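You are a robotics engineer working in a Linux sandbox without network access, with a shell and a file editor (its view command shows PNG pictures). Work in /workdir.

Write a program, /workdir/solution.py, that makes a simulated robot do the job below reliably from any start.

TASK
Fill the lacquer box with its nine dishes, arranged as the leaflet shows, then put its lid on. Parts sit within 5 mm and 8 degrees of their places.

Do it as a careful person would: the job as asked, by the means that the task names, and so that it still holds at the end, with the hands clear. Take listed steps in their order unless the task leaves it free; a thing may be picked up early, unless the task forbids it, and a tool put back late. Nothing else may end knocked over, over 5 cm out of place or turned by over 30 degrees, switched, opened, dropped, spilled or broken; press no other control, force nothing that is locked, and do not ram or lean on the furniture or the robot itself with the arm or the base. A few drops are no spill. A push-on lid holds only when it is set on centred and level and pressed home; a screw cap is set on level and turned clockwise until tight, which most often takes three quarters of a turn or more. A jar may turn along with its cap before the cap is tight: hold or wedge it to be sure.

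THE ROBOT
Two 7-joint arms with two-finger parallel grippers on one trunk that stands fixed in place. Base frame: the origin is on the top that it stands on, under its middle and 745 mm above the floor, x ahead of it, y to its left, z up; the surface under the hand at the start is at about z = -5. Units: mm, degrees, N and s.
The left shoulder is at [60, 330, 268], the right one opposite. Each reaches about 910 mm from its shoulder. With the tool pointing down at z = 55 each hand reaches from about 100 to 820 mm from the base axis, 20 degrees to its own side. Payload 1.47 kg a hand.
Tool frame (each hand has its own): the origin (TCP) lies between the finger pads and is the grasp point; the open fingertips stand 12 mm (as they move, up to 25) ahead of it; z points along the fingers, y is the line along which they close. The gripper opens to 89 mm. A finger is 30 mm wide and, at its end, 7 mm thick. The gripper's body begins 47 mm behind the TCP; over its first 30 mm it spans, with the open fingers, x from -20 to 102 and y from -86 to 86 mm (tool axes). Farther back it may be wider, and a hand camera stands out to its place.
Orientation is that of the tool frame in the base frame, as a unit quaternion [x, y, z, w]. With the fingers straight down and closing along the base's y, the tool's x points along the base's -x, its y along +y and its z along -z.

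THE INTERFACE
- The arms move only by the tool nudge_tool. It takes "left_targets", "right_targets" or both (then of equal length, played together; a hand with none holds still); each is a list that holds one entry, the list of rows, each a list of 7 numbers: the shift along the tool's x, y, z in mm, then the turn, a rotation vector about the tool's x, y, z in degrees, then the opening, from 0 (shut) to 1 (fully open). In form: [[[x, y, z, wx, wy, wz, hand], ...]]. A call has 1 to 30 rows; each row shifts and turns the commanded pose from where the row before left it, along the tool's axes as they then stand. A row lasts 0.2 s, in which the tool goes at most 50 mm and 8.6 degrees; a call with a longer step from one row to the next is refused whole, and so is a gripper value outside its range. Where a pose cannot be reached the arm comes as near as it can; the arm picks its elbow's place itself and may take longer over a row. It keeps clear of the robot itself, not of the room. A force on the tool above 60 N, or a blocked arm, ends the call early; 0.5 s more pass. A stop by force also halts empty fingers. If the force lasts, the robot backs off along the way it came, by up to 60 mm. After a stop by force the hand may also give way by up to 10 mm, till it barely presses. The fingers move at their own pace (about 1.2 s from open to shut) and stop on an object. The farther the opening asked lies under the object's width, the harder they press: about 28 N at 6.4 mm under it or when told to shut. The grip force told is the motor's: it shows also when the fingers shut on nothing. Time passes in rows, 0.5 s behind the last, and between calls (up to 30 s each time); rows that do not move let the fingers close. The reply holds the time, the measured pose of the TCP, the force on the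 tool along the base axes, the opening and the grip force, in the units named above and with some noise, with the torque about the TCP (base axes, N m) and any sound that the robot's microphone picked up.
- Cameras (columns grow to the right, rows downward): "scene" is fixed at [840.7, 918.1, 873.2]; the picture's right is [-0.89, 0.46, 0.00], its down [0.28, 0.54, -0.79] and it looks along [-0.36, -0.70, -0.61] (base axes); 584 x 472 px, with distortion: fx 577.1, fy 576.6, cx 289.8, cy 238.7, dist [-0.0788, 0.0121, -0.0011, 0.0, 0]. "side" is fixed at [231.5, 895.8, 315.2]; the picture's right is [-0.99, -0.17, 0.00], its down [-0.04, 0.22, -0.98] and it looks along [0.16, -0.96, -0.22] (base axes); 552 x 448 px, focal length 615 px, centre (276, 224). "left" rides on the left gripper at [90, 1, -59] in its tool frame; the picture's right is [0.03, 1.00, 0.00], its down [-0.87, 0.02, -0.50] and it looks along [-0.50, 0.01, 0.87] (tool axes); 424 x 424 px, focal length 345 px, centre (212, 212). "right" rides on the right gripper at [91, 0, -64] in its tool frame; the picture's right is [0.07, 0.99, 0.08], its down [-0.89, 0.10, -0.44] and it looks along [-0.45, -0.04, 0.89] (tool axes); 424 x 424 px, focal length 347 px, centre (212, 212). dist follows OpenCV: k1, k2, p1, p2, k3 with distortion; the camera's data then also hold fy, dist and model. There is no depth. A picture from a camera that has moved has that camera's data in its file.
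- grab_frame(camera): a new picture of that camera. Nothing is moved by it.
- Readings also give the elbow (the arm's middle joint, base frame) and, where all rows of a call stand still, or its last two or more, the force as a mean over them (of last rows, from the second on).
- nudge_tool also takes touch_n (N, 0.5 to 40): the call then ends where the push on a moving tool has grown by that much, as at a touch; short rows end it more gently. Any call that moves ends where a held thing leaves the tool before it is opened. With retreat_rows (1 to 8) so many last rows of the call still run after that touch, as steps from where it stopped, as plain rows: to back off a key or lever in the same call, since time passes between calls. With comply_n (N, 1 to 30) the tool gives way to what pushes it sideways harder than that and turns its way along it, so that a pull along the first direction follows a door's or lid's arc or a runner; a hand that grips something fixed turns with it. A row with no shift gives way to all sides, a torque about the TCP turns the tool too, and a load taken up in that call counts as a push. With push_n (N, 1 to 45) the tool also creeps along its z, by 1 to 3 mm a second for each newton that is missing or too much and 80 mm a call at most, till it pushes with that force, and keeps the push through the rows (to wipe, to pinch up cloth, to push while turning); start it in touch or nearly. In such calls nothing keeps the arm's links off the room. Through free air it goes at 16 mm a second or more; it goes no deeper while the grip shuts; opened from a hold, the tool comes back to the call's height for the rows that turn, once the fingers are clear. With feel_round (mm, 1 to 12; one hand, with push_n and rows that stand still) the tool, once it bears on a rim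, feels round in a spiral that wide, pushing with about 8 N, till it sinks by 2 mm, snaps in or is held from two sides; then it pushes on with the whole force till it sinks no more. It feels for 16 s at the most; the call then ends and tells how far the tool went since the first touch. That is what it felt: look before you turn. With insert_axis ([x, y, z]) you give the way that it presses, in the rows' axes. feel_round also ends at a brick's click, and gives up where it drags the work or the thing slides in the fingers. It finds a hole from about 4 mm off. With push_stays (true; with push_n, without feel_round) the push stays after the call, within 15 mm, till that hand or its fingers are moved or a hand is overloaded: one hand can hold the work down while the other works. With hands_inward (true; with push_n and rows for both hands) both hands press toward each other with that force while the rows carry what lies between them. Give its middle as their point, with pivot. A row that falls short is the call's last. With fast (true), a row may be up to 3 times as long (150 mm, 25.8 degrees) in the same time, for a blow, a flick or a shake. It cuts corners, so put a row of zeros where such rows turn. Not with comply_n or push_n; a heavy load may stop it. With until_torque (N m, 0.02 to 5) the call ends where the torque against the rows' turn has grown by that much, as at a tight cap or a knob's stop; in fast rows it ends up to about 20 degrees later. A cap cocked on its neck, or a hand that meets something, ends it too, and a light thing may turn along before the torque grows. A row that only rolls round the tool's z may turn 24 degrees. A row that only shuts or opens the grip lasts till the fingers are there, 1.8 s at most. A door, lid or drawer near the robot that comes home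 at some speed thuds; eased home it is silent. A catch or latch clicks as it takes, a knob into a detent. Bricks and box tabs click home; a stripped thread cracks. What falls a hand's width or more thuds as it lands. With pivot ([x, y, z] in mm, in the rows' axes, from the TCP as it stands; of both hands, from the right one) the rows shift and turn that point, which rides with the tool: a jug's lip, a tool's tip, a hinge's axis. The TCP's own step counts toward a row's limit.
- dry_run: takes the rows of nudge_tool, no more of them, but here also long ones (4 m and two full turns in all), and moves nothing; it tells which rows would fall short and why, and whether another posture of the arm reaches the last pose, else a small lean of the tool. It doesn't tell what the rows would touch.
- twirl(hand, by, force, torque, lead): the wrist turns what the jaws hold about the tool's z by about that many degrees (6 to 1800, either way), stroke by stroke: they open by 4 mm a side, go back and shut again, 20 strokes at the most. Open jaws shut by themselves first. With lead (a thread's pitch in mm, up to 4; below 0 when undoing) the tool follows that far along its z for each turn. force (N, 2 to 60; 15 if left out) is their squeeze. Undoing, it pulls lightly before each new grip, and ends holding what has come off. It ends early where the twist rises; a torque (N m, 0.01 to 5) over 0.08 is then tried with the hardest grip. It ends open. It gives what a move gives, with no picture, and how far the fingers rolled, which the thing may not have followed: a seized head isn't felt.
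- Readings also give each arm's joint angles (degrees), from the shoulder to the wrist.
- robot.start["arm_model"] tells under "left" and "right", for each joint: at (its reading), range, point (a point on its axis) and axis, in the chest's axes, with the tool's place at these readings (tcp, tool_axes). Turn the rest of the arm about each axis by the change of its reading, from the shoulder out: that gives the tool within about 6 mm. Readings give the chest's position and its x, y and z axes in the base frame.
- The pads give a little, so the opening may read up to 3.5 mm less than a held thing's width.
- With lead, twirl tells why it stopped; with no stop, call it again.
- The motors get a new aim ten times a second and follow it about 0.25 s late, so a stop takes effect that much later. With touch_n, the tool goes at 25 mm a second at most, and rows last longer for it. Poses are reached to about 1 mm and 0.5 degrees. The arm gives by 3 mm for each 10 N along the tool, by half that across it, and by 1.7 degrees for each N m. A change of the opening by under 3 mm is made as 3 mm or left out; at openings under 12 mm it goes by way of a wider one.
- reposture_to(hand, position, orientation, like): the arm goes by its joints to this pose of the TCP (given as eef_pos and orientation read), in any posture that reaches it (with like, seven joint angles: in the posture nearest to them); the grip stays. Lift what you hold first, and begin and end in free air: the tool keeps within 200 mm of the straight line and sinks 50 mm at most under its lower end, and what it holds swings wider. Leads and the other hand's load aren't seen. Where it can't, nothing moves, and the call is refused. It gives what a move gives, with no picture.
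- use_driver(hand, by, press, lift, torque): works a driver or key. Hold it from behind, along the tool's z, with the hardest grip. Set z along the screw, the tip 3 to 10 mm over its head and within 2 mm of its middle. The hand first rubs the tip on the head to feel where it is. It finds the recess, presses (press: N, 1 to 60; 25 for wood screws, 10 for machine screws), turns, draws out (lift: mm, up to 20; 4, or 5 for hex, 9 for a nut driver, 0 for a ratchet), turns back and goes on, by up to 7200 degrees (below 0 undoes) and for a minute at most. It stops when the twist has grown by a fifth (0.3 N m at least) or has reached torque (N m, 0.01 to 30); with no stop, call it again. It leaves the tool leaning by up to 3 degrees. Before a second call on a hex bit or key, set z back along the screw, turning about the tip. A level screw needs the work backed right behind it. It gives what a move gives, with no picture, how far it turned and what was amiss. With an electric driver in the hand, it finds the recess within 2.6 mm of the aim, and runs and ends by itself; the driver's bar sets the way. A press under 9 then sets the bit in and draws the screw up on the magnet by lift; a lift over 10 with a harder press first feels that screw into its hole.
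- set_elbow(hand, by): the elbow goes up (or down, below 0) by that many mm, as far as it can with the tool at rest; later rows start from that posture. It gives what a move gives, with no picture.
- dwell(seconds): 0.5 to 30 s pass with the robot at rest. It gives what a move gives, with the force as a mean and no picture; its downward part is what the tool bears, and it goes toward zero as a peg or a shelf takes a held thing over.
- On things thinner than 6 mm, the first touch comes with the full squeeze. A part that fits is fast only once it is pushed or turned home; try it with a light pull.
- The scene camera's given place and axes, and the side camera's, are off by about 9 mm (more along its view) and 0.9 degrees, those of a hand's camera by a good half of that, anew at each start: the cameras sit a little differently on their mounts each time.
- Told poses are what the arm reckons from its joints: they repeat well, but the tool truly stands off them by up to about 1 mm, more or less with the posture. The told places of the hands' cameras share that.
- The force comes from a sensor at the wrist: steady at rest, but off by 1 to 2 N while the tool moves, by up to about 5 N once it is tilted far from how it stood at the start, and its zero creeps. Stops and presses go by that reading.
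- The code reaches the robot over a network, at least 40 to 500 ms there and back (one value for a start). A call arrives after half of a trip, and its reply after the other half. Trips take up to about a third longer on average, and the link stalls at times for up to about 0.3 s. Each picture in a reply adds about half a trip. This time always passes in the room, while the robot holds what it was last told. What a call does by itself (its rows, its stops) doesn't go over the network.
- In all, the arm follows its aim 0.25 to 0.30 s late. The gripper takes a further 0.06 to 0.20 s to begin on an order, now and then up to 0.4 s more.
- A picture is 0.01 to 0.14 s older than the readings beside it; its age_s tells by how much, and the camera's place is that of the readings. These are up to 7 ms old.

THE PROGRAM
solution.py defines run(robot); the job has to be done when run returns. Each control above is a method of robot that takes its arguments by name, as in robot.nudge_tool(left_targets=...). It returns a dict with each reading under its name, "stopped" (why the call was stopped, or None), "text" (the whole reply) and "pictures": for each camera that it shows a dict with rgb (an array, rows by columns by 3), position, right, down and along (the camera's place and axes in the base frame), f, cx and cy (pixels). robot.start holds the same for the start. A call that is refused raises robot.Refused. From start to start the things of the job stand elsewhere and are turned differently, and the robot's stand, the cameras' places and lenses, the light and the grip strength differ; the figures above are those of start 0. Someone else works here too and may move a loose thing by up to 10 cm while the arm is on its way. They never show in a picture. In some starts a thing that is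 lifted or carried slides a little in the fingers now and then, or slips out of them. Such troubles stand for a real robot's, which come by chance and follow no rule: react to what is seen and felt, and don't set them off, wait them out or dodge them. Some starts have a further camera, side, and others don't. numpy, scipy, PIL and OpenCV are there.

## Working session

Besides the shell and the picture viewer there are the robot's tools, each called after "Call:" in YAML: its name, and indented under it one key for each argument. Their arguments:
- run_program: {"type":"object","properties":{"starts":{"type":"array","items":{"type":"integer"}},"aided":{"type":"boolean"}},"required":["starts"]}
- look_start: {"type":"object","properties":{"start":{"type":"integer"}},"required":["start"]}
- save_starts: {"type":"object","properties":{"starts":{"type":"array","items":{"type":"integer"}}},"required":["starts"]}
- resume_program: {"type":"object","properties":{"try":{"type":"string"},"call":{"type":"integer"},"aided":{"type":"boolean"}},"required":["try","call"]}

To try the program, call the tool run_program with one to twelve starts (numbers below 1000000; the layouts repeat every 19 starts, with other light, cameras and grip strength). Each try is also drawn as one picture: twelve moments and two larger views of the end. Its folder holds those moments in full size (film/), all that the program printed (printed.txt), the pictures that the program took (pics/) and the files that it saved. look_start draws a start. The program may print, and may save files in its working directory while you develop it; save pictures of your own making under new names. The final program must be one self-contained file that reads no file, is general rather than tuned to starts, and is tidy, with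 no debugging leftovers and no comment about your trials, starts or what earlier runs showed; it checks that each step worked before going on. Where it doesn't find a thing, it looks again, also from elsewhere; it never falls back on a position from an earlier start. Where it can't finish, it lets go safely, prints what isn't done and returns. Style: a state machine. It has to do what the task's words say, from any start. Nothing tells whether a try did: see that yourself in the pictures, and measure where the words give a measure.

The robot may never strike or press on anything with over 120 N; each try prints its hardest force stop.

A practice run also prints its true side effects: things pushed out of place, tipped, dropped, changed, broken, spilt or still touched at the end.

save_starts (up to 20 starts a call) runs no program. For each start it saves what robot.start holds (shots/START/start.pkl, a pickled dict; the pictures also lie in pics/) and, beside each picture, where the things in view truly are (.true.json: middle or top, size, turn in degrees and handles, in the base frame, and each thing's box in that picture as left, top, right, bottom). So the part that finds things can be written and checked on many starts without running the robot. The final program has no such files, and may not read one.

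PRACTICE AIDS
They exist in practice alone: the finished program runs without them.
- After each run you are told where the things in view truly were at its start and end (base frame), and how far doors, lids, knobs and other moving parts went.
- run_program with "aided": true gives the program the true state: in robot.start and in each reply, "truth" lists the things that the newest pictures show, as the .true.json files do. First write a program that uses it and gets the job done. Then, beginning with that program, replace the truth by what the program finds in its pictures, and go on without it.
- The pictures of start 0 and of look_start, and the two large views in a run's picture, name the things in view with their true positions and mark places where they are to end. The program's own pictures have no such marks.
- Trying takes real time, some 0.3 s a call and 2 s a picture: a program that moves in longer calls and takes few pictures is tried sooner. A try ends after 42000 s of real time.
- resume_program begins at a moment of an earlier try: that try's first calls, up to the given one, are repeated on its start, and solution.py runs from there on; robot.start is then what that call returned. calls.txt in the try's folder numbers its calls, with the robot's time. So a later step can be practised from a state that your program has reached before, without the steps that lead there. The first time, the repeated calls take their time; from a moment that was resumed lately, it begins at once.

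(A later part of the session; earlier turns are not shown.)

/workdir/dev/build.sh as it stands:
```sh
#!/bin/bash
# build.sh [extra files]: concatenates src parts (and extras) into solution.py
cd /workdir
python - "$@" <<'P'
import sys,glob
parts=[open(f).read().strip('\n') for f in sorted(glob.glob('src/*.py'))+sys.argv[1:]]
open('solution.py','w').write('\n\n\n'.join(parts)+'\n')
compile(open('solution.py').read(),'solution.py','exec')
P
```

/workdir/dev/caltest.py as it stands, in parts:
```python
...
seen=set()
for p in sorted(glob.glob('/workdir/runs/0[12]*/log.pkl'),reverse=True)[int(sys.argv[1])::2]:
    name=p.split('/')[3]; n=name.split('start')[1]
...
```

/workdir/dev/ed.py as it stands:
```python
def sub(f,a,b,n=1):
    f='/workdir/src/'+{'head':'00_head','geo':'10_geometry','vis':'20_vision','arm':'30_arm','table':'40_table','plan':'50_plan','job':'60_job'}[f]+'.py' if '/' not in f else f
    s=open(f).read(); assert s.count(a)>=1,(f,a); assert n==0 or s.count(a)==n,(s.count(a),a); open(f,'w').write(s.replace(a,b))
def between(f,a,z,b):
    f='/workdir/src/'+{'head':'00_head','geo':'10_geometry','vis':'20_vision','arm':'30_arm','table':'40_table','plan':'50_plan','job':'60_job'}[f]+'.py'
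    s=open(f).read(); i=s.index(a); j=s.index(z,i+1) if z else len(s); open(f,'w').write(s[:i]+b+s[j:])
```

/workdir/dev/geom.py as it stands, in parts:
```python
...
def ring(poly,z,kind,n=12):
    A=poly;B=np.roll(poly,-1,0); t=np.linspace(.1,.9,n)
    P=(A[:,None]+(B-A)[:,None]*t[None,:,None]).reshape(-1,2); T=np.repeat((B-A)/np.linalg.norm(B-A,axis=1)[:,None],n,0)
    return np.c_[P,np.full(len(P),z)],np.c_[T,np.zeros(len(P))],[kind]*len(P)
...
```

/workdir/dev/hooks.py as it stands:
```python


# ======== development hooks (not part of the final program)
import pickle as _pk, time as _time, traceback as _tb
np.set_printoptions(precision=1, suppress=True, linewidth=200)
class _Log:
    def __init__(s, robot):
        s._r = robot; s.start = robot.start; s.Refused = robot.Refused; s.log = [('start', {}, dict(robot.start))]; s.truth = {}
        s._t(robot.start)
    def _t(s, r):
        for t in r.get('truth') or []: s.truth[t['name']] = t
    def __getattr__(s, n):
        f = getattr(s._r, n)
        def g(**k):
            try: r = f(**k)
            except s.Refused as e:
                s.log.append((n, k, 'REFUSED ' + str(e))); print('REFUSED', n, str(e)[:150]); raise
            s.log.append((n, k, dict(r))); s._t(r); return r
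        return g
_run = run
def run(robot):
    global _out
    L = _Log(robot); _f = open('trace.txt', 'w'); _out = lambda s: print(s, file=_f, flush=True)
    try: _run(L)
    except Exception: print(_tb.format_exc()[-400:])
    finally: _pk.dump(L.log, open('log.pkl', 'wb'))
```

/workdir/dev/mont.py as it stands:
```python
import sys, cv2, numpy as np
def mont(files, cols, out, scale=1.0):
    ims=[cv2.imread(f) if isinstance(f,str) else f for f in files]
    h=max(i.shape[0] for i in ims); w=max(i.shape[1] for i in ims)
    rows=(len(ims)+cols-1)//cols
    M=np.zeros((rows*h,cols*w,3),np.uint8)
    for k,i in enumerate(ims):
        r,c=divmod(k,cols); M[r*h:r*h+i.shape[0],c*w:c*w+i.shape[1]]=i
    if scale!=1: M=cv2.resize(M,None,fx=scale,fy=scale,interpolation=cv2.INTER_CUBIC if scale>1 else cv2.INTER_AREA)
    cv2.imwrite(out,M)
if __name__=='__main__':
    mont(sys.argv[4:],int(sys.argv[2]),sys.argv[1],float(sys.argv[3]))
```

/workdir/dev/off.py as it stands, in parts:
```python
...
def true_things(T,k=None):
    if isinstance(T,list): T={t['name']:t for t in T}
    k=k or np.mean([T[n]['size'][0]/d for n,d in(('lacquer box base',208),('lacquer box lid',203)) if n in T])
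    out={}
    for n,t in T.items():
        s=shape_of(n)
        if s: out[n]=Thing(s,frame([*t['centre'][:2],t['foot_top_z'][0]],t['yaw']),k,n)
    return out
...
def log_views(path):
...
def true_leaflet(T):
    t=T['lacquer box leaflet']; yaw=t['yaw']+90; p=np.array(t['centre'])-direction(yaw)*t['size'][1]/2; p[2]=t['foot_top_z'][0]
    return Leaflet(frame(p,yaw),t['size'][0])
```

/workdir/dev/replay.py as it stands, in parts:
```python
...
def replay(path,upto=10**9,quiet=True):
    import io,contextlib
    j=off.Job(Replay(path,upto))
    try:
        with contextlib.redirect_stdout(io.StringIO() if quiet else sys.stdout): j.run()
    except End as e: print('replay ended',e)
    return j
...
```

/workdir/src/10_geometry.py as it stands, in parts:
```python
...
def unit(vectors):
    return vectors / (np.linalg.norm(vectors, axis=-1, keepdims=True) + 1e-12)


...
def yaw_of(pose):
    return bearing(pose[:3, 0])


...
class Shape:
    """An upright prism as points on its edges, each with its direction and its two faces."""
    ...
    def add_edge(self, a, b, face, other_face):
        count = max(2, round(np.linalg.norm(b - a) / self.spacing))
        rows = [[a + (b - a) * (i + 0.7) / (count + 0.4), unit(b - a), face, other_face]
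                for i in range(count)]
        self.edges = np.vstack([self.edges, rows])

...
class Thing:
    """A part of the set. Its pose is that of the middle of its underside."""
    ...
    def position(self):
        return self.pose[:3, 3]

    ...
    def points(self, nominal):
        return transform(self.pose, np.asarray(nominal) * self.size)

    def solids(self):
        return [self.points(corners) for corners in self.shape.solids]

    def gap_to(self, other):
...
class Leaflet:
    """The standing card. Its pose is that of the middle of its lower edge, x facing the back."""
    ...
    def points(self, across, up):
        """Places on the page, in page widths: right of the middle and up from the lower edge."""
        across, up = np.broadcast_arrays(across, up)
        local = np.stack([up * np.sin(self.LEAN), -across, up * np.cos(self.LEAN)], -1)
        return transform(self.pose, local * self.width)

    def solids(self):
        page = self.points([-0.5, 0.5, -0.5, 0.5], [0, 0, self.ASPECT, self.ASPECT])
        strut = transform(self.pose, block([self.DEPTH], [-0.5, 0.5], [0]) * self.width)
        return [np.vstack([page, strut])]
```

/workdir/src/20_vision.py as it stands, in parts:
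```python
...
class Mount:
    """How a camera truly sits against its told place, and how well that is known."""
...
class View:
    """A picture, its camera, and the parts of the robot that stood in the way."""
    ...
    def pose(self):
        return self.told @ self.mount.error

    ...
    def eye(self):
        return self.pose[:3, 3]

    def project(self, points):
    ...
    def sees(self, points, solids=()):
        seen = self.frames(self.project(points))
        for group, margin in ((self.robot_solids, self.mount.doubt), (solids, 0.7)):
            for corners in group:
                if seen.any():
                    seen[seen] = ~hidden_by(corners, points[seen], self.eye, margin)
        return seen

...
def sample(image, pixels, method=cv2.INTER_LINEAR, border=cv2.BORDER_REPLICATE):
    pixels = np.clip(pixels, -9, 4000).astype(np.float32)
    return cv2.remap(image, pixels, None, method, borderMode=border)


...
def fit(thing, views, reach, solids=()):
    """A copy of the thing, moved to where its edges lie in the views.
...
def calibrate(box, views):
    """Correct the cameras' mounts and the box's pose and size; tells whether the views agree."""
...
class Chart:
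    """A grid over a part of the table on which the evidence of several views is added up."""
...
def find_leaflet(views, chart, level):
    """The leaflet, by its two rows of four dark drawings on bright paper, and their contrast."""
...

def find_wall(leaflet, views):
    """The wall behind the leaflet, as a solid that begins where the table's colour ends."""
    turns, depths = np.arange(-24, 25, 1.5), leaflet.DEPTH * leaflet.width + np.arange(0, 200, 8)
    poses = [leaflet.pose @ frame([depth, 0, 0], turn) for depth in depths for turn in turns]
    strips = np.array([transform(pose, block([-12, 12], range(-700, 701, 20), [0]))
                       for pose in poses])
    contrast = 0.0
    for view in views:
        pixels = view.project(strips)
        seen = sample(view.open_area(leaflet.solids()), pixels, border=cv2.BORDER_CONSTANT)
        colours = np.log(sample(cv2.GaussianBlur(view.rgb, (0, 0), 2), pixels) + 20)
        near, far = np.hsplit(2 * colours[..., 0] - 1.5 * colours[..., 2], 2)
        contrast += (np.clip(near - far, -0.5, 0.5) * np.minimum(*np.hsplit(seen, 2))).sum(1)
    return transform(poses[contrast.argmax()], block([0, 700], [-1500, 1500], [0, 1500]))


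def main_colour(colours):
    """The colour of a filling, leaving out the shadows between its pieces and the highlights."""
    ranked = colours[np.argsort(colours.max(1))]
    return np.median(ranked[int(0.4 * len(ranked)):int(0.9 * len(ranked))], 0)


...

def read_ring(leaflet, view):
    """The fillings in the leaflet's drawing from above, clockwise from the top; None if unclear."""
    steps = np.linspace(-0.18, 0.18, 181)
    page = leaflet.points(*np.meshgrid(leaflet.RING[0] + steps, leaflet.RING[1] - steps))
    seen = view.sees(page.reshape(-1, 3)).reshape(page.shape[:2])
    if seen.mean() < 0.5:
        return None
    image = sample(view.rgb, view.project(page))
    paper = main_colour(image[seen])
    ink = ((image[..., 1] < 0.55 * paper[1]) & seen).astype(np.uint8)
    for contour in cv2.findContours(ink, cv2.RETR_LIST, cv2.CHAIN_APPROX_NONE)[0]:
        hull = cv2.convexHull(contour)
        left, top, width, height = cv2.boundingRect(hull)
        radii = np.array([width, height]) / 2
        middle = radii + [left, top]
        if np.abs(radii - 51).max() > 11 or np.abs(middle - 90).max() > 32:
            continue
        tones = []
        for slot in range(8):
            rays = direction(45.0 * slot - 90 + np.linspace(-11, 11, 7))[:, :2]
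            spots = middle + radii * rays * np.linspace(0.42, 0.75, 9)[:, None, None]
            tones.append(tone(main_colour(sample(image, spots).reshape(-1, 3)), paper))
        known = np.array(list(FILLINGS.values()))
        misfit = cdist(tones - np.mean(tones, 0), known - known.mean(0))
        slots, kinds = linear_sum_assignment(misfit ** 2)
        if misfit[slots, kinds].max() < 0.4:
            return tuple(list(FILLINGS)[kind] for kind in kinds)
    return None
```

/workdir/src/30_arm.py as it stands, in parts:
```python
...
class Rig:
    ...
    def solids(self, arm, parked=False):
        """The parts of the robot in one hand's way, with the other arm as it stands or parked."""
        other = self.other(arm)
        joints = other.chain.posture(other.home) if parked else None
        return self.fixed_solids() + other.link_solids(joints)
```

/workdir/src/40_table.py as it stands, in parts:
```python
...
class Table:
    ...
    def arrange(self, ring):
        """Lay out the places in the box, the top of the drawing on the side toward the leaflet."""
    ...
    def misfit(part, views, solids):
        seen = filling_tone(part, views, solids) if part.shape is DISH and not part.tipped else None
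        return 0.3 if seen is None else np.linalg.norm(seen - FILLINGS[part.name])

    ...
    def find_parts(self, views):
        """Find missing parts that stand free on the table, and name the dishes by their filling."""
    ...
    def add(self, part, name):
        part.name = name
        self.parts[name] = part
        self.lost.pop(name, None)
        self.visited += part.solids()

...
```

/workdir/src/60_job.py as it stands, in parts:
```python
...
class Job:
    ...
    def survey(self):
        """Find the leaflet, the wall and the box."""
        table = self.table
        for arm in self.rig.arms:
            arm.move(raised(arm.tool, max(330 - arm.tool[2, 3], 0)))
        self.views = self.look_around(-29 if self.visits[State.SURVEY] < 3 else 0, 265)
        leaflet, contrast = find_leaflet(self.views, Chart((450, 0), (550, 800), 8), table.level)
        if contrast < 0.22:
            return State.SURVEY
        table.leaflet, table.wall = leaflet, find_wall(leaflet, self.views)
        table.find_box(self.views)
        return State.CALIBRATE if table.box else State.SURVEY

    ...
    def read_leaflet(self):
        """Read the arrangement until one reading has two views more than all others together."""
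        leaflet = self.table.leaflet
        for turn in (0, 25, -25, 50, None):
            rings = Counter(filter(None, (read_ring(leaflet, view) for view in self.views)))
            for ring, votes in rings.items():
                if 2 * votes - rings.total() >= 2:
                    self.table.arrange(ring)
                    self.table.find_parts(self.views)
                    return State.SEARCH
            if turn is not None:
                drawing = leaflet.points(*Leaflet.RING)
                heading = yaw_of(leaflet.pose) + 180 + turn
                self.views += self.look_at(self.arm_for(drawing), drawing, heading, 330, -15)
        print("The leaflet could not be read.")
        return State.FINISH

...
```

Call:
run_program:
  starts: [1017,1018,1019,1020,1021,1022,1023,1024,1025]

```text
start 1017: the program ran to its end; ended at 630 s after 324 calls; force stops 0; side effects: none; picture: runs/027_start1017/film.png
truly, at the start (base frame, mm): lacquer box base middle [314.0, 21.0, 4.0], turned 67.0 degrees; jujube dish middle [434.0, -80.0, 9.0], turned -7.0 degrees; rice puff dish middle [311.0, -195.0, 9.0], turned -122.0 degrees; ginkgo nut dish middle [508.0, 153.0, 9.0], turned -17.0 degrees; dried apricot dish middle [375.0, -319.0, 9.0], turned -113.0 degrees; black sesame sweet dish middle [385.0, 289.0, 9.0], turned -59.0 degrees; pine pollen sweet dish middle [197.0, -140.0, 9.0], turned 140.0 degrees; berry sweet dish middle [465.0, -236.0, 9.0], turned -58.0 degrees; walnut dish middle [367.0, 153.0, 9.0], turned 22.0 degrees; pine nut cup middle [368.0, 383.0, 16.0], turned -62.0 degrees; lacquer box lid middle [587.0, 372.0, 32.0], turned 146.0 degrees; lacquer box leaflet middle [684.0, -45.0, 137.0], turned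 -102.0 degrees
truly, at the end (base frame, mm): lacquer box base middle [313.0, 21.0, 4.0], turned 68.0 degrees; jujube dish middle [261.0, 41.0, 17.0], turned 158.0 degrees; rice puff dish middle [260.0, -3.0, 17.0], turned -157.0 degrees; ginkgo nut dish middle [292.0, -33.0, 17.0], turned -112.0 degrees; dried apricot dish middle [336.0, -32.0, 17.0], turned -67.0 degrees; black sesame sweet dish middle [367.0, 0.0, 17.0], turned -22.0 degrees; pine pollen sweet dish middle [366.0, 44.0, 17.0], turned 23.0 degrees; berry sweet dish middle [335.0, 74.0, 17.0], turned 68.0 degrees; walnut dish middle [291.0, 75.0, 17.0], turned 113.0 degrees; pine nut cup middle [313.0, 21.0, 24.0], turned -157.0 degrees; lacquer box lid middle [313.0, 20.0, 39.0], turned 67.0 degrees
The box is filled and its lid is on.

start 1018: the program ran to its end; ended at 168 s after 89 calls; force stops 0; side effects: none; picture: runs/027_start1018/film.png
truly, at the start (base frame, mm): lacquer box base middle [346.0, -111.0, 6.0], turned -139.0 degrees; jujube dish middle [375.0, 322.0, 12.0], turned 160.0 degrees; rice puff dish middle [595.0, -319.0, 12.0], turned -156.0 degrees; ginkgo nut dish middle [199.0, -404.0, 12.0], turned -34.0 degrees; dried apricot dish middle [153.0, 109.0, 12.0], turned 19.0 degrees; black sesame sweet dish middle [585.0, -223.0, 12.0], turned -146.0 degrees; pine pollen sweet dish middle [146.0, 194.0, 12.0], turned 66.0 degrees; berry sweet dish middle [540.0, 45.0, 12.0], turned -111.0 degrees; walnut dish middle [430.0, -319.0, 12.0], turned 150.0 degrees; pine nut cup middle [463.0, -489.0, 20.0], turned 16.0 degrees; lacquer box lid middle [574.0, 314.0, 37.0], turned 64.0 degrees; lacquer box leaflet middle [742.0, -168.0, 127.0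], turned -78.0 degrees
truly, at the end (base frame, mm): lacquer box base middle [346.0, -111.0, 6.0], turned -139.0 degrees; jujube dish middle [375.0, 322.0, 12.0], turned 160.0 degrees; rice puff dish middle [595.0, -319.0, 12.0], turned -156.0 degrees; ginkgo nut dish middle [199.0, -404.0, 12.0], turned -34.0 degrees; dried apricot dish middle [153.0, 109.0, 12.0], turned 19.0 degrees; black sesame sweet dish middle [585.0, -223.0, 12.0], turned -146.0 degrees; pine pollen sweet dish middle [146.0, 194.0, 12.0], turned 66.0 degrees; berry sweet dish middle [540.0, 45.0, 12.0], turned -111.0 degrees; walnut dish middle [430.0, -319.0, 12.0], turned 150.0 degrees; pine nut cup middle [463.0, -489.0, 20.0], turned 16.0 degrees; lacquer box lid middle [574.0, 314.0, 37.0], turned 64.0 degrees
The leaflet could not be read.
Not in place: lid, pine nut cup, apricot dish, berry dish, ginkgo dish, jujube dish, pollen dish, rice dish, sesame dish, walnut dish.

start 1019: the program ran to its end; ended at 661 s after 352 calls; force stops 0; side effects: none; picture: runs/027_start1019/film.png
truly, at the start (base frame, mm): lacquer box base middle [469.0, -79.0, 3.0], turned -171.0 degrees; jujube dish middle [190.0, 130.0, 8.0], turned 169.0 degrees; rice puff dish middle [573.0, -475.0, 8.0], turned -161.0 degrees; ginkgo nut dish middle [224.0, -32.0, 8.0], turned 148.0 degrees; dried apricot dish middle [625.0, -283.0, 8.0], turned -162.0 degrees; black sesame sweet dish middle [533.0, 123.0, 8.0], turned 114.0 degrees; pine pollen sweet dish middle [259.0, -362.0, 8.0], turned -126.0 degrees; berry sweet dish middle [400.0, -422.0, 8.0], turned 31.0 degrees; walnut dish middle [232.0, -140.0, 8.0], turned 170.0 degrees; pine nut cup middle [506.0, -305.0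, 16.0], turned 30.0 degrees; lacquer box lid middle [514.0, 292.0, 33.0], turned -120.0 degrees; lacquer box leaflet middle [733.0, -48.0, 117.0], turned -75.0 degrees; shed crock middle [848.0, -539.0, 63.0], turned -85.0 degrees
truly, at the end (base frame, mm): lacquer box base middle [469.0, -79.0, 3.0], turned -171.0 degrees; jujube dish middle [411.0, -89.0, 16.0], turned -171.0 degrees; rice puff dish middle [434.0, -129.0, 16.0], turned -126.0 degrees; ginkgo nut dish middle [480.0, -138.0, 16.0], turned -81.0 degrees; dried apricot dish middle [518.0, -114.0, 16.0], turned -36.0 degrees; black sesame sweet dish middle [528.0, -68.0, 16.0], turned 10.0 degrees; pine pollen sweet dish middle [504.0, -30.0, 16.0], turned 55.0 degrees; berry sweet dish middle [460.0, -19.0, 16.0], turned 99.0 degrees; walnut dish middle [420.0, -43.0, 16.0], turned 144.0 degrees; pine nut cup middle [469.0, -79.0, 24.0], turned 54.0 degrees; lacquer box lid middle [468.0, -79.0, 40.0], turned -171.0 degrees
The box is filled and its lid is on.

start 1020: the program ran to its end; ended at 549 s after 298 calls; force stops 0; side effects: none; picture: runs/027_start1020/film.png
truly, at the start (base frame, mm): lacquer box base middle [402.0, -23.0, 7.0], turned -92.0 degrees; jujube dish middle [518.0, -303.0, 12.0], turned 76.0 degrees; rice puff dish middle [179.0, 80.0, 12.0], turned -158.0 degrees; ginkgo nut dish middle [312.0, -422.0, 12.0], turned -55.0 degrees; dried apricot dish middle [405.0, -312.0, 12.0], turned 2.0 degrees; black sesame sweet dish middle [558.0, 146.0, 12.0], turned -161.0 degrees; pine pollen sweet dish middle [450.0, -201.0, 12.0], turned -102.0 degrees; berry sweet dish middle [207.0, -114.0, 12.0], turned 175.0 degrees; walnut dish middle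 [428.0, 131.0, 12.0], turned 14.0 degrees; pine nut cup middle [293.0, -221.0, 20.0], turned 15.0 degrees; lacquer box lid middle [506.0, 326.0, 37.0], turned 28.0 degrees; lacquer box leaflet middle [709.0, -26.0, 123.0], turned -91.0 degrees
truly, at the end (base frame, mm): lacquer box base middle [403.0, -22.0, 7.0], turned -92.0 degrees; jujube dish middle [343.0, -20.0, 20.0], turned 178.0 degrees; rice puff dish middle [359.0, -65.0, 20.0], turned -137.0 degrees; ginkgo nut dish middle [403.0, -83.0, 20.0], turned -92.0 degrees; dried apricot dish middle [445.0, -66.0, 20.0], turned -47.0 degrees; black sesame sweet dish middle [463.0, -23.0, 20.0], turned -2.0 degrees; pine pollen sweet dish middle [447.0, 19.0, 20.0], turned 43.0 degrees; berry sweet dish middle [406.0, 38.0, 20.0], turned 88.0 degrees; walnut dish middle [361.0, 23.0, 20.0], turned 133.0 degrees; pine nut cup middle [403.0, -21.0, 28.0], turned 43.0 degrees; lacquer box lid middle [404.0, -22.0, 44.0], turned -2.0 degrees
The box is filled and its lid is on.

start 1021: the program ran to its end; ended at 593 s after 330 calls; force stops 0; side effects: none; picture: runs/027_start1021/film.png
truly, at the start (base frame, mm): lacquer box base middle [270.0, -25.0, 10.0], turned -102.0 degrees; jujube dish middle [350.0, -230.0, 16.0], turned -109.0 degrees; rice puff dish middle [518.0, 83.0, 16.0], turned 116.0 degrees; ginkgo nut dish middle [442.0, -190.0, 16.0], turned 55.0 degrees; dried apricot dish middle [467.0, 213.0, 16.0], turned 179.0 degrees; black sesame sweet dish middle [217.0, 215.0, 16.0], turned 143.0 degrees; pine pollen sweet dish middle [503.0, -69.0, 16.0], turned 88.0 degrees; berry sweet dish middle [403.0, 132.0, 16.0], turned -82.0 degrees; walnut dish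 middle [292.0, -398.0, 16.0], turned -22.0 degrees; pine nut cup middle [225.0, -207.0, 24.0], turned -64.0 degrees; lacquer box lid middle [692.0, 295.0, 42.0], turned -24.0 degrees; lacquer box leaflet middle [680.0, -93.0, 135.0], turned -100.0 degrees
truly, at the end (base frame, mm): lacquer box base middle [270.0, -25.0, 10.0], turned -102.0 degrees; jujube dish middle [208.0, -11.0, 24.0], turned 167.0 degrees; rice puff dish middle [217.0, -61.0, 24.0], turned -147.0 degrees; ginkgo nut dish middle [258.0, -88.0, 24.0], turned -103.0 degrees; dried apricot dish middle [306.0, -78.0, 24.0], turned -57.0 degrees; black sesame sweet dish middle [333.0, -39.0, 24.0], turned -13.0 degrees; pine pollen sweet dish middle [324.0, 10.0, 24.0], turned 33.0 degrees; berry sweet dish middle [283.0, 37.0, 24.0], turned 78.0 degrees; walnut dish middle [236.0, 29.0, 24.0], turned 123.0 degrees; pine nut cup middle [271.0, -26.0, 32.0], turned -147.0 degrees; lacquer box lid middle [271.0, -26.0, 49.0], turned -57.0 degrees
The box is filled and its lid is on.

start 1022: the program ran to its end; ended at 571 s after 308 calls; force stops 0; side effects: none; picture: runs/027_start1022/film.png
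truly, at the start (base frame, mm): lacquer box base middle [317.0, 121.0, 4.0], turned -142.0 degrees; jujube dish middle [489.0, 442.0, 10.0], turned -52.0 degrees; rice puff dish middle [390.0, -50.0, 10.0], turned -33.0 degrees; ginkgo nut dish middle [133.0, 87.0, 10.0], turned 19.0 degrees; dried apricot dish middle [223.0, -35.0, 10.0], turned 128.0 degrees; black sesame sweet dish middle [166.0, -177.0, 10.0], turned 104.0 degrees; pine pollen sweet dish middle [488.0, 196.0, 10.0], turned -137.0 degrees; berry sweet dish middle [418.0, 316.0, 10.0], turned -142.0 degrees; walnut dish middle [539.0, 298.0, 10.0], turned -135.0 degrees; pine nut cup middle [78.0, 158.0, 18.0], turned 87.0 degrees; lacquer box lid middle [725.0, 183.0, 36.0], turned 41.0 degrees; lacquer box leaflet middle [428.0, -235.0, 122.0], turned -140.0 degrees
truly, at the end (base frame, mm): lacquer box base middle [317.0, 120.0, 4.0], turned -142.0 degrees; jujube dish middle [277.0, 171.0, 19.0], turned 129.0 degrees; rice puff dish middle [253.0, 127.0, 19.0], turned 173.0 degrees; ginkgo nut dish middle [267.0, 80.0, 19.0], turned -142.0 degrees; dried apricot dish middle [311.0, 56.0, 19.0], turned -97.0 degrees; black sesame sweet dish middle [358.0, 71.0, 19.0], turned -52.0 degrees; pine pollen sweet dish middle [381.0, 113.0, 19.0], turned -6.0 degrees; berry sweet dish middle [368.0, 159.0, 19.0], turned 38.0 degrees; walnut dish middle [326.0, 184.0, 19.0], turned 83.0 degrees; pine nut cup middle [317.0, 120.0, 27.0], turned 83.0 degrees; lacquer box lid middle [318.0, 119.0, 43.0], turned -7.0 degrees; lacquer box leaflet middle [428.0, -235.0, 122.0], turned -140.0 degrees; shed crock middle [50.0, -566.0, 72.0], turned -139.0 degrees
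The box is filled and its lid is on.

start 1023: the program ran to its end; ended at 552 s after 317 calls; force stops 0; side effects: none; picture: runs/027_start1023/film.png
truly, at the start (base frame, mm): lacquer box base middle [400.0, -18.0, 1.0], turned 23.0 degrees; jujube dish middle [289.0, -241.0, 6.0], turned -72.0 degrees; rice puff dish middle [234.0, -358.0, 6.0], turned 95.0 degrees; ginkgo nut dish middle [207.0, -21.0, 6.0], turned -88.0 degrees; dried apricot dish middle [196.0, 136.0, 6.0], turned 114.0 degrees; black sesame sweet dish middle [292.0, 366.0, 6.0], turned -82.0 degrees; pine pollen sweet dish middle [387.0, -351.0, 6.0], turned 20.0 degrees; berry sweet dish middle [398.0, -214.0, 6.0], turned 12.0 degrees; walnut dish middle [147.0, -127.0, 6.0], turned 107.0 degrees; pine nut cup middle [222.0, 252.0, 13.0], turned 145.0 degrees; lacquer box lid middle [504.0, 373.0, 29.0], turned -8.0 degrees; lacquer box leaflet middle [660.0, -127.0, 117.0], turned -97.0 degrees
truly, at the end (base frame, mm): lacquer box base middle [398.0, -17.0, 1.0], turned 23.0 degrees; jujube dish middle [348.0, 3.0, 13.0], turned 158.0 degrees; rice puff dish middle [346.0, -39.0, 13.0], turned -157.0 degrees; ginkgo nut dish middle [379.0, -70.0, 13.0], turned -112.0 degrees; dried apricot dish middle [421.0, -68.0, 13.0], turned -67.0 degrees; black sesame sweet dish middle [451.0, -37.0, 13.0], turned -21.0 degrees; pine pollen sweet dish middle [450.0, 5.0, 13.0], turned 23.0 degrees; berry sweet dish middle [420.0, 35.0, 13.0], turned 68.0 degrees; walnut dish middle [376.0, 35.0, 13.0], turned 113.0 degrees; pine nut cup middle [399.0, -18.0, 20.0], turned 68.0 degrees; lacquer box lid middle [399.0, -17.0, 35.0], turned -67.0 degrees
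The box is filled and its lid is on.

start 1024: the program ran to its end; ended at 749 s after 357 calls; force stops 0; side effects: none; picture: runs/027_start1024/film.png
truly, at the start (base frame, mm): lacquer box base middle [464.0, 84.0, 2.0], turned 49.0 degrees; jujube dish middle [128.0, -38.0, 8.0], turned 131.0 degrees; rice puff dish middle [245.0, 158.0, 8.0], turned 64.0 degrees; ginkgo nut dish middle [493.0, -81.0, 8.0], turned -38.0 degrees; dried apricot dish middle [279.0, 63.0, 8.0], turned -106.0 degrees; black sesame sweet dish middle [258.0, -140.0, 8.0], turned -86.0 degrees; pine pollen sweet dish middle [364.0, 305.0, 8.0], turned 16.0 degrees; berry sweet dish middle [259.0, 338.0, 8.0], turned -170.0 degrees; walnut dish middle [384.0, -181.0, 8.0], turned 145.0 degrees; pine nut cup middle [375.0, 516.0, 15.0], turned 152.0 degrees; lacquer box lid middle [614.0, 484.0, 32.0], turned -133.0 degrees; lacquer box leaflet middle [702.0, 39.0, 127.0], turned -101.0 degrees; shed crock middle [594.0, -417.0, 72.0], turned -103.0 degrees
truly, at the end (base frame, mm): lacquer box base middle [463.0, 83.0, 2.0], turned 49.0 degrees; jujube dish middle [405.0, 79.0, 16.0], turned -176.0 degrees; rice puff dish middle [423.0, 38.0, 16.0], turned -131.0 degrees; ginkgo nut dish middle [469.0, 24.0, 16.0], turned -86.0 degrees; dried apricot dish middle [510.0, 44.0, 16.0], turned -41.0 degrees; black sesame sweet dish middle [523.0, 89.0, 16.0], turned 4.0 degrees; pine pollen sweet dish middle [503.0, 129.0, 16.0], turned 49.0 degrees; berry sweet dish middle [460.0, 143.0, 16.0], turned 95.0 degrees; walnut dish middle [418.0, 123.0, 16.0], turned 139.0 degrees; pine nut cup middle [463.0, 84.0, 23.0], turned 94.0 degrees; lacquer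 box lid middle [464.0, 82.0, 39.0], turned -176.0 degrees
The box is filled and its lid is on.

start 1025: the program ran to its end; ended at 647 s after 325 calls; force stops 0; side effects: none; picture: runs/027_start1025/film.png
truly, at the start (base frame, mm): lacquer box base middle [431.0, -124.0, 10.0], turned 107.0 degrees; jujube dish middle [430.0, -284.0, 15.0], turned -109.0 degrees; rice puff dish middle [197.0, -450.0, 15.0], turned 8.0 degrees; ginkgo nut dish middle [505.0, 38.0, 15.0], turned -20.0 degrees; dried apricot dish middle [406.0, -437.0, 15.0], turned -143.0 degrees; black sesame sweet dish middle [368.0, 159.0, 15.0], turned -170.0 degrees; pine pollen sweet dish middle [513.0, -272.0, 15.0], turned -35.0 degrees; berry sweet dish middle [175.0, 163.0, 15.0], turned -173.0 degrees; walnut dish middle [299.0, 312.0, 15.0], turned 136.0 degrees; pine nut cup middle [216.0, 32.0, 22.0], turned 144.0 degrees; lacquer box lid middle [481.0, 362.0, 39.0], turned 59.0 degrees; lacquer box leaflet middle [680.0, -43.0, 124.0], turned -89.0 degrees
truly, at the end (base frame, mm): lacquer box base middle [429.0, -124.0, 10.0], turned 107.0 degrees; jujube dish middle [376.0, -142.0, 23.0], turned -163.0 degrees; rice puff dish middle [403.0, -176.0, 23.0], turned -118.0 degrees; dried apricot dish middle [482.0, -150.0, 23.0], turned -28.0 degrees; black sesame sweet dish middle [485.0, -106.0, 23.0], turned 17.0 degrees; pine pollen sweet dish middle [457.0, -72.0, 23.0], turned 62.0 degrees; walnut dish middle [377.0, -97.0, 23.0], turned 152.0 degrees; pine nut cup middle [430.0, -124.0, 30.0], turned 106.0 degrees; lacquer box lid middle [430.0, -123.0, 45.0], turned 16.0 degrees
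The box is filled and its lid is on.
```

```bash
cd /workdir; dev/build.sh dev/trace.py dev/hooks.py
```

```text
(no output)
```

Call:
run_program:
  starts: [1018]
  aided: true

```text
start 1018: the program ran to its end; ended at 168 s after 89 calls; force stops 0; side effects: none; picture: runs/028_start1018/film.png
truly, at the start (base frame, mm): lacquer box base middle [346.0, -111.0, 6.0], turned -139.0 degrees; jujube dish middle [375.0, 322.0, 12.0], turned 160.0 degrees; rice puff dish middle [595.0, -319.0, 12.0], turned -156.0 degrees; ginkgo nut dish middle [199.0, -404.0, 12.0], turned -34.0 degrees; dried apricot dish middle [153.0, 109.0, 12.0], turned 19.0 degrees; black sesame sweet dish middle [585.0, -223.0, 12.0], turned -146.0 degrees; pine pollen sweet dish middle [146.0, 194.0, 12.0], turned 66.0 degrees; berry sweet dish middle [540.0, 45.0, 12.0], turned -111.0 degrees; walnut dish middle [430.0, -319.0, 12.0], turned 150.0 degrees; pine nut cup middle [463.0, -489.0, 20.0], turned 16.0 degrees; lacquer box lid middle [574.0, 314.0, 37.0], turned 64.0 degrees; lacquer box leaflet middle [742.0, -168.0, 127.0], turned -78.0 degrees
truly, at the end (base frame, mm): lacquer box base middle [346.0, -111.0, 6.0], turned -139.0 degrees; jujube dish middle [375.0, 322.0, 12.0], turned 160.0 degrees; rice puff dish middle [595.0, -319.0, 12.0], turned -156.0 degrees; ginkgo nut dish middle [199.0, -404.0, 12.0], turned -34.0 degrees; dried apricot dish middle [153.0, 109.0, 12.0], turned 19.0 degrees; black sesame sweet dish middle [585.0, -223.0, 12.0], turned -146.0 degrees; pine pollen sweet dish middle [146.0, 194.0, 12.0], turned 66.0 degrees; berry sweet dish middle [540.0, 45.0, 12.0], turned -111.0 degrees; walnut dish middle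 [430.0, -319.0, 12.0], turned 150.0 degrees; pine nut cup middle [463.0, -489.0, 20.0], turned 16.0 degrees; lacquer box lid middle [574.0, 314.0, 37.0], turned 64.0 degrees
The leaflet could not be read.
Not in place: lid, pine nut cup, apricot dish, berry dish, ginkgo dish, jujube dish, pollen dish, rice dish, sesame dish, walnut dish.
```

```bash
cd /workdir; dev/build.sh; cd dev; cut -c1-200 ../runs/028_start1018/trace.txt; cat > t.py <<'E'
from replay import *
j=replay('028_start1018',88)
L=j.table.leaflet; T=true_leaflet(j.rig.robot.truth)
print(L.pose[:3,3],yaw_of(L.pose),L.width,'true',T.pose[:3,3],yaw_of(T.pose),T.width)
ims=[]
steps = np.linspace(-0.18, 0.18, 181)
page = L.points(*np.meshgrid(L.RING[0] + steps, L.RING[1] - steps))
for i,v in enumerate(j.views):
    seen=v.sees(page.reshape(-1,3)).reshape(181,181)
    if seen.mean()>.4:
        print(i,round(seen.mean(),2),read_ring(L,v) is not None)
        im=sample(v.rgb,v.project(page)); paper=main_colour(im[seen]); ink=((im[...,1]<.55*paper[1])&seen)*255+(~seen)*90
        ims.append(np.vstack([im[...,::-1],np.dstack([ink]*3)]).astype(np.uint8))
cv2.imwrite('/workdir/view/ring.png',np.hstack(ims))
E
OMP_NUM_THREADS=1 python t.py
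```

```text
31 44s survey>CALIB   
71 119s calibrate>READ_ 0.80 0.00 0.84 0.76 0.79 0.90 0.85 0.76 0.84 0.91 0.81 0.86 0.86 0.80 k 1.023 terr[-0.3  0.3 -1.3 -0.5] 
85 158s read_leaflet>FINIS    cpu4
89 168s finish>END   
replay ended 89 reposture_to
[ 660. -200.   -5.] 18.0 400 true [ 648.59 -187.86   -4.  ] 12.0 417.0
5 1.0 False
19 1.0 False
20 1.0 False
21 1.0 False
22 1.0 False
23 1.0 False
```

View /workdir/view/ring.png

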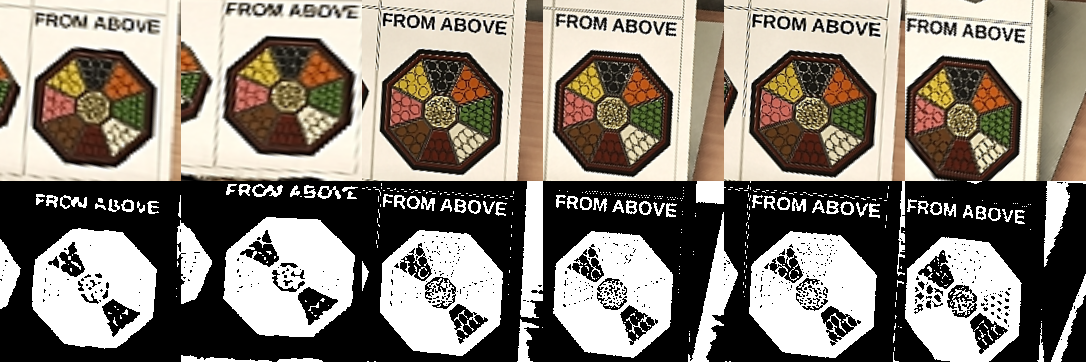

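```bash
cd /workdir/dev; cat > leafdata.py <<'E'
import sys
from off import *
seen=set(); out=[]
ps=[]
for p in sorted(glob.glob('/workdir/runs/0[12]*/log.pkl'),reverse=True):
    name=p.split('/')[3]; n=name.split('start')[1]
    if n in seen or name<'016' or name[:3] in('021','024'): continue
    seen.add(n); ps.append(p)
for p in ps[int(sys.argv[1])::2]:
    name=p.split('/')[3]
    try: last=int([l for l in open(p.replace('log.pkl','trace.txt')) if 'calibrate>READ' in l][0].split()[0])
    except Exception: continue
    V=[v for v in log_views(name) if v.i<=last]
    if len(V)!=20: continue
    T=V[-1].truth; b=true_things(T)['lacquer box base']
    L0,c=find_leaflet(V[:10],Chart((450,0),(550,800),8),-5.0)
    calibrate(b,V)
    for v in V: v.rgb=v.rgb.astype(np.uint8); v.truth=None
    pickle.dump(dict(name=name,views=[dict(v.__dict__,mount=v.mount.error) for v in V],L0=(L0.pose,L0.width),c=c,level=b.position[2],T=T),open(f'/tmp/leaf_{name}.pkl','wb'))
E
export OMP_NUM_THREADS=1; python leafdata.py 0 & python leafdata.py 1; wait
cat > leafload.py <<'E'
from off import *
def load():
    for p in sorted(glob.glob('/tmp/leaf_*.pkl')):
        d=pickle.load(open(p,'rb')); V=[]
        for x in d['views']:
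            v=View.__new__(View); v.__dict__.update(x); v.rgb=x['rgb'].astype(np.float32); v.mount=Mount(); v.mount.error=x['mount']; v.mount.calibrated=True; V.append(v)
        yield d['name'][9:],V,Leaflet(*d['L0']),d['level'],true_leaflet(d['T']),d
def err(L,T):
    e=L.points([-.5,.5],0)-T.points([-.5,.5],0); e=e@T.pose[:3,:3]
    return f"depth{e[:,0].round().astype(int)} side{e[:,1].round().astype(int)}"
E
cat > t.py <<'E'
from leafload import *
for n,V,L0,level,T,d in load():
    s=np.array(d['T']['lacquer box leaflet']['size']); t=time.process_time()
    L1,c=find_leaflet(V,Chart(L0.pose[:2,3],(330,330),5),level)
    print(n,s[0],(s[1:]/s[0]).round(3).tolist(),err(L0,T),'|',err(L1,T),'%.2f %.2f %.0fs'%(d['c'],c,time.process_time()-t))
E
python t.py
```

```text
21 449.0 [0.459, 0.633] depth[-5 10] side[1 5] | depth[ 6 -2] side[-4  0] 0.45 0.50 1s
41 405.0 [0.459, 0.632] depth[7 7] side[-6 -1] | depth[2 2] side[-10  -5] 0.50 0.57 1s
45 400.0 [0.458, 0.63] depth[ 0 13] side[-13   2] | depth[ 0 14] side[-6 -5] 0.42 0.51 1s
46 440.0 [0.459, 0.632] depth[-2 13] side[ 0 11] | depth[-5 11] side[ -8 -12] 0.44 0.51 1s
47 445.0 [0.458, 0.631] depth[ 6 -1] side[-3 -3] | depth[ 0 15] side[-16  -1] 0.35 0.41 1s
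48 453.0 [0.459, 0.631] depth[15 15] side[-10  -2] | depth[5 5] side[-12  -4] 0.40 0.52 1s
49 417.0 [0.458, 0.631] depth[-2 19] side[-16 -13] | depth[0 0] side[-8 -6] 0.33 0.39 1s
50 394.0 [0.459, 0.632] depth[6 6] side[-7  2] | depth[5 5] side[-12  -3] 0.50 0.59 1s
52 431.0 [0.459, 0.633] depth[1 9] side[4 5] | depth[-2  5] side[-7 -5] 0.43 0.52 1s
53 406.0 [0.458, 0.631] depth[-1 12] side[-10  11] | depth[ 5 -2] side[0 6] 0.53 0.58 1s
57 389.0 [0.458, 0.632] depth[-3 -9] side[5 9] | depth[9 2] side[-4  0] 0.46 0.61 1s
58 415.0 [0.458, 0.631] depth[-6  1] side[-13   2] | depth[2 9] side[-5 10] 0.48 0.54 1s
62 446.0 [0.46, 0.632] depth[-2  6] side[-1  0] | depth[ 7 15] side[-9 -8] 0.41 0.49 1s
63 399.0 [0.459, 0.632] depth[-11   3] side[-8 -9] | depth[-6  8] side[-3 -4] 0.39 0.45 1s
65 440.0 [0.459, 0.632] depth[ 1 16] side[-10   0] | depth[-6 10] side[ -5 -10] 0.44 0.53 1s
66 445.0 [0.458, 0.631] depth[ 4 19] side[-3 12] | depth[-3 13] side[-10 -10] 0.39 0.47 1s
67 453.0 [0.459, 0.631] depth[0 0] side[-13  -5] | depth[9 9] side[-11  -3] 0.37 0.44 1s
69 394.0 [0.459, 0.632] depth[4 4] side[-14  -5] | depth[5 5] side[-10  -1] 0.39 0.50 1s
71 431.0 [0.459, 0.633] depth[ 2 10] side[-4 -3] | depth[12 -3] side[6 7] 0.33 0.49 1s
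73 399.0 [0.459, 0.632] depth[  2 -11] side[-12   2] | depth[2 9] side[-3 -4] 0.36 0.44 1s
68 417.0 [0.458, 0.631] depth[13 -8] side[-14   4] | depth[2 2] side[-6 -4] 0.34 0.43 1s
72 406.0 [0.458, 0.631] depth[-6  8] side[-9 -3] | depth[7 0] side[-5  1] 0.43 0.57 1s
74 426.0 [0.46, 0.631] depth[ 2 -5] side[-8  4] | depth[12  5] side[-6  5] 0.39 0.49 1s
75 393.0 [0.458, 0.631] depth[-1 13] side[-8  1] | depth[ 4 -3] side[ 0 -7] 0.44 0.48 1s
84 440.0 [0.459, 0.632] depth[-6  9] side[-7  4] | depth[-1 14] side[-9  1] 0.46 0.51 1s
76 389.0 [0.458, 0.632] depth[ 5 -1] side[ 6 10] | depth[7 0] side[-4  0] 0.37 0.47 1s
89 402.0 [0.458, 0.632] depth[ 8 14] side[-16   1] | depth[-2  5] side[-4 -2] 0.39 0.47 1s
78 449.0 [0.459, 0.633] depth[ 3 18] side[-15  19] | depth[-3 13] side[-4  0] 0.45 0.51 1s
80 411.0 [0.457, 0.63] depth[ 5 12] side[-10   1] | depth[ 5 12] side[-3 -7] 0.37 0.41 1s
1018 417.0 [0.458, 0.631] depth[-12  30] side[-24  -5] | depth[5 5] side[-17   0] 0.40 0.50 1s
```

```bash
cd /workdir/dev; cat > t.py <<'E'
from leafload import *
def page_shape():
    card=Leaflet(np.eye(4),400.)
    corners=card.points([-.5,.5,.5,-.5],[0,0,card.ASPECT,card.ASPECT])
    shape=Shape(np.zeros((0,3)),0,360,9.0); shape.solids=card.solids()
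    face=unit(np.cross(corners[1]-corners[0],corners[2]-corners[1]))
    for a,b in zip(corners,np.roll(corners,-1,0)): shape.add_edge(a,b,face,face)
    return shape
PAGE=page_shape()
for n,V,L0,level,T,d in load():
    t=time.process_time()
    L1,c=find_leaflet(V,Chart(L0.pose[:2,3],(330,330),5),level)
    R=[fit(Thing(PAGE,L1.pose,(L1.width+dw)/400),V,[15,15,0,0,0,4]) for dw in range(-20,21,4)]
    b=max(R,key=lambda r:r.quality); L2=Leaflet(b.pose,b.size*400)
    print(n,err(L2,T),'%.2f %.2f %.0fs'%(b.quality,min(r.quality for r in R),time.process_time()-t),end=' ; ')
E
OMP_NUM_THREADS=1 python t.py
```

```text
21 depth[2 3] side[-4  0] 0.64 0.59 3s ; 41 depth[4 2] side[-10  -5] 0.88 0.85 2s ; 45 depth[3 4] side[-8 -4] 0.78 0.70 2s ; 46 depth[0 3] side[  2 -23] 0.79 0.75 2s ; 47 depth[2 5] side[-20   3] 0.89 0.89 2s ; 48 depth[6 3] side[-20   4] 0.91 0.90 2s ; 49 depth[3 3] side[-12  -2] 0.72 0.70 2s ; 50 depth[3 4] side[-8 -7] 0.72 0.69 2s ; 52 depth[4 1] side[-9 -3] 0.84 0.81 2s ; 53 depth[ 1 -1] side[2 4] 0.61 0.49 2s ; 57 depth[5 3] side[-4  0] 0.86 0.74 2s ; 58 depth[1 3] side[1 4] 0.72 0.69 2s ; 62 depth[3 7] side[ -7 -10] 0.84 0.80 2s ; 63 depth[3 4] side[-11   4] 0.82 0.80 2s ; 65 depth[1 5] side[-9 -6] 0.71 0.66 3s ; 66 depth[3 5] side[-16  -4] 0.87 0.86 2s ; 67 depth[4 4] side[-13  -1] 0.87 0.86 2s ; 69 depth[1 3] side[-8 -3] 0.74 0.73 2s ; 71 depth[4 1] side[4 9] 0.78 0.77 2s ; 73 depth[4 3] side[-9  2] 0.93 0.90 2s ; 68 depth[4 5] side[-10   0] 0.71 0.69 2s ; 72 depth[3 1] side[-3 -1] 0.60 0.48 2s ; 74 depth[4 2] side[-6  5] 0.77 0.76 2s ; 75 depth[4 3] side[-6 -1] 0.80 0.78 2s ; 84 depth[1 3] side[-17   9] 0.69 0.66 2s ; 76 depth[6 3] side[-6  2] 0.86 0.83 2s ; 89 depth[1 5] side[-14   8] 0.81 0.78 2s ; 78 depth[1 3] side[-4  0] 0.57 0.55 3s ; 80 depth[3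 7] side[-5 -5] 0.76 0.75 2s ; 1018 depth[4 4] side[-17   0] 0.88 0.79 2s ; 
```

```bash
cd /workdir/dev; sed -i 's/add_edge(a,b,face,face)/add_edge(a,b,face,0*face)/' t.py; OMP_NUM_THREADS=1 python t.py | sed 's/depth//g; s/side//g; s/ [0-9]s ;/;/g'
```

```text
21 [2 3] [6 2] 0.60 0.54; 41 [5 1] [0 1] 0.80 0.68; 45 [2 4] [-1 -1] 0.61 0.55; 46 [0 3] [-2 -3] 0.70 0.63; 47 [1 5] [-1 -2] 0.82 0.69; 48 [6 2] [ 3 -1] 0.83 0.75; 49 [3 3] [ 1 -5] 0.73 0.62; 50 [3 4] [-3 -2] 0.67 0.57; 52 [4 1] [ 1 -2] 0.80 0.67; 53 [ 3 -2] [-2  0] 0.58 0.46; 57 [5 3] [-1 -1] 0.73 0.62; 58 [1 3] [5 0] 0.67 0.59; 62 [3 6] [-2 -5] 0.75 0.66; 63 [3 4] [ 2 -3] 0.77 0.69; 65 [1 5] [-1 -6] 0.66 0.58; 66 [3 5] [ 0 -4] 0.78 0.66; 67 [4 4] [ 3 -1] 0.76 0.69; 69 [1 3] [ 1 -2] 0.70 0.60; 71 [4 0] [ 5 -2] 0.76 0.65; 73 [4 3] [ 0 -1] 0.83 0.69; 68 [4 4] [ 2 -4] 0.68 0.60; 72 [3 0] [-5 -3] 0.55 0.49; 74 [4 2] [2 1] 0.74 0.70; 75 [4 3] [ 1 -2] 0.77 0.66; 84 [0 4] [-2 24] 0.67 0.59; 76 [5 3] [4 0] 0.77 0.68; 89 [1 5] [ 0 -2] 0.75 0.67; 78 [1 3] [5 1] 0.58 0.52; 80 [3 7] [ 5 -3] 0.70 0.61; 1018 [5 4] [-5 -4] 0.82 0.71; 
```

```bash
cd /workdir/dev; cat > e1.py <<'E'
from ed import *
sub('geo','''        return [np.vstack([page, strut])]''','''        return [np.vstack([self.corners(), strut])]

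    def page(self):
        """The page's outline, as a thing whose edges can be fitted."""
        card = Leaflet(np.eye(4), self.width)
        shape, corners = Shape(np.zeros((0, 3)), 0, 360, 9.0), card.corners()
        shape.solids = card.solids()
        face = np.array([-np.cos(self.LEAN), 0, np.sin(self.LEAN)])
        for a, b in zip(corners, np.roll(corners, -1, 0)):
            shape.add_edge(a, b, face, np.zeros(3))
        return Thing(shape, self.pose, 1.0)''')
sub('geo','''    def solids(self):
        page = self.points([-0.5, 0.5, -0.5, 0.5], [0, 0, self.ASPECT, self.ASPECT])
''','''    def corners(self):
        return self.points([-0.5, 0.5, 0.5, -0.5], [0, 0, self.ASPECT, self.ASPECT])

    def solids(self):
''')
sub('vis','''def find_wall(''','''def measure_leaflet(rough, views, level):
    """The leaflet's exact pose and width, from the edges of its page."""
    near, _ = find_leaflet(views, Chart(rough.pose[:2, 3], (330, 330), 5), level)
    pages = {extra: fit(Leaflet(near.pose, near.width + extra).page(), views, [15, 15, 0, 0, 0, 4])
             for extra in range(-20, 21, 4)}
    extra = max(pages, key=lambda extra: pages[extra].quality - 0.0015 * abs(extra))
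    return Leaflet(pages[extra].pose, near.width + extra) if pages[extra].quality > 0.45 else near


def find_wall(''')
sub('job','''        leaflet = self.table.leaflet
        for turn in (0, 25, -25, 50, None):''','''        table = self.table
        leaflet = table.leaflet = measure_leaflet(table.leaflet, self.views, table.level)
        for turn in (0, 25, -25, 50, None):''')
sub('job','''                    self.table.arrange(ring)
                    self.table.find_parts(self.views)
''','''                    table.arrange(ring)
                    table.find_parts(self.views)
''')
E
python e1.py; cat > t.py <<'E'
from leafload import *
import off,inspect
src=open('/workdir/src/20_vision.py').read(); src=src[src.index('def read_ring'):]
src=src.replace("        if np.abs(radii -","        if radii.min()>30 and np.abs(middle-90).max()<45: G.append([*radii,*middle])\n        if np.abs(radii -").replace("        if misfit[slots, kinds].max()","        M.append(misfit[slots,kinds].max())\n        if misfit[slots, kinds].max()")
off.G=G=[]; off.M=M=[]; exec(src,off.__dict__)
R=Counter()
for n,V,L0,level,T,d in load():
    L=measure_leaflet(L0,V,level); pickle.dump((L.pose,L.width),open(f'/tmp/L_{n}.pkl','wb'))
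    r=Counter(filter(None,(off.read_ring(L,v) for v in V))); R+=r
    print(n,int(np.abs(L.corners()-T.corners()).max()),list(r.values()),end='; ')
print(); print(list(R.values())); print(np.percentile(G,[0,5,25,50,75,95,100],axis=0)); print(np.percentile(M,[0,50,90,95,100]))
E
OMP_NUM_THREADS=1 python t.py
```

```text
21 10 [4]; 41 4 [5]; 45 4 [3]; 46 7 [5]; 47 5 [3]; 48 7 [3]; 49 6 [2]; 50 4 [2]; 52 4 [3]; 53 4 [6]; 57 4 [3]; 58 14 [3]; 62 8 [3]; 63 5 [2]; 65 8 [5]; 66 6 [2]; 67 6 [3]; 69 4 [3]; 71 7 [3]; 73 3 [3]; 68 6 [3]; 72 5 [7]; 74 8 [3]; 75 5 [4]; 84 5 [6]; 76 7 [3]; 89 5 [3]; 78 6 [5]; 80 9 [3]; 1018 5 [2]; 
[105]
[[ 30.5  30.5  71.   88. ]
 [ 39.5  44.5  81.5  89.5]
 [ 53.   53.   86.   91.5]
 [ 53.5  53.5  88.   93. ]
 [ 54.5  54.   92.   94. ]
 [ 56.   55.5 101.5 102.5]
 [ 90.5  72.  118.5 119. ]]
[0.19 0.26 0.33 0.44 0.61]
```

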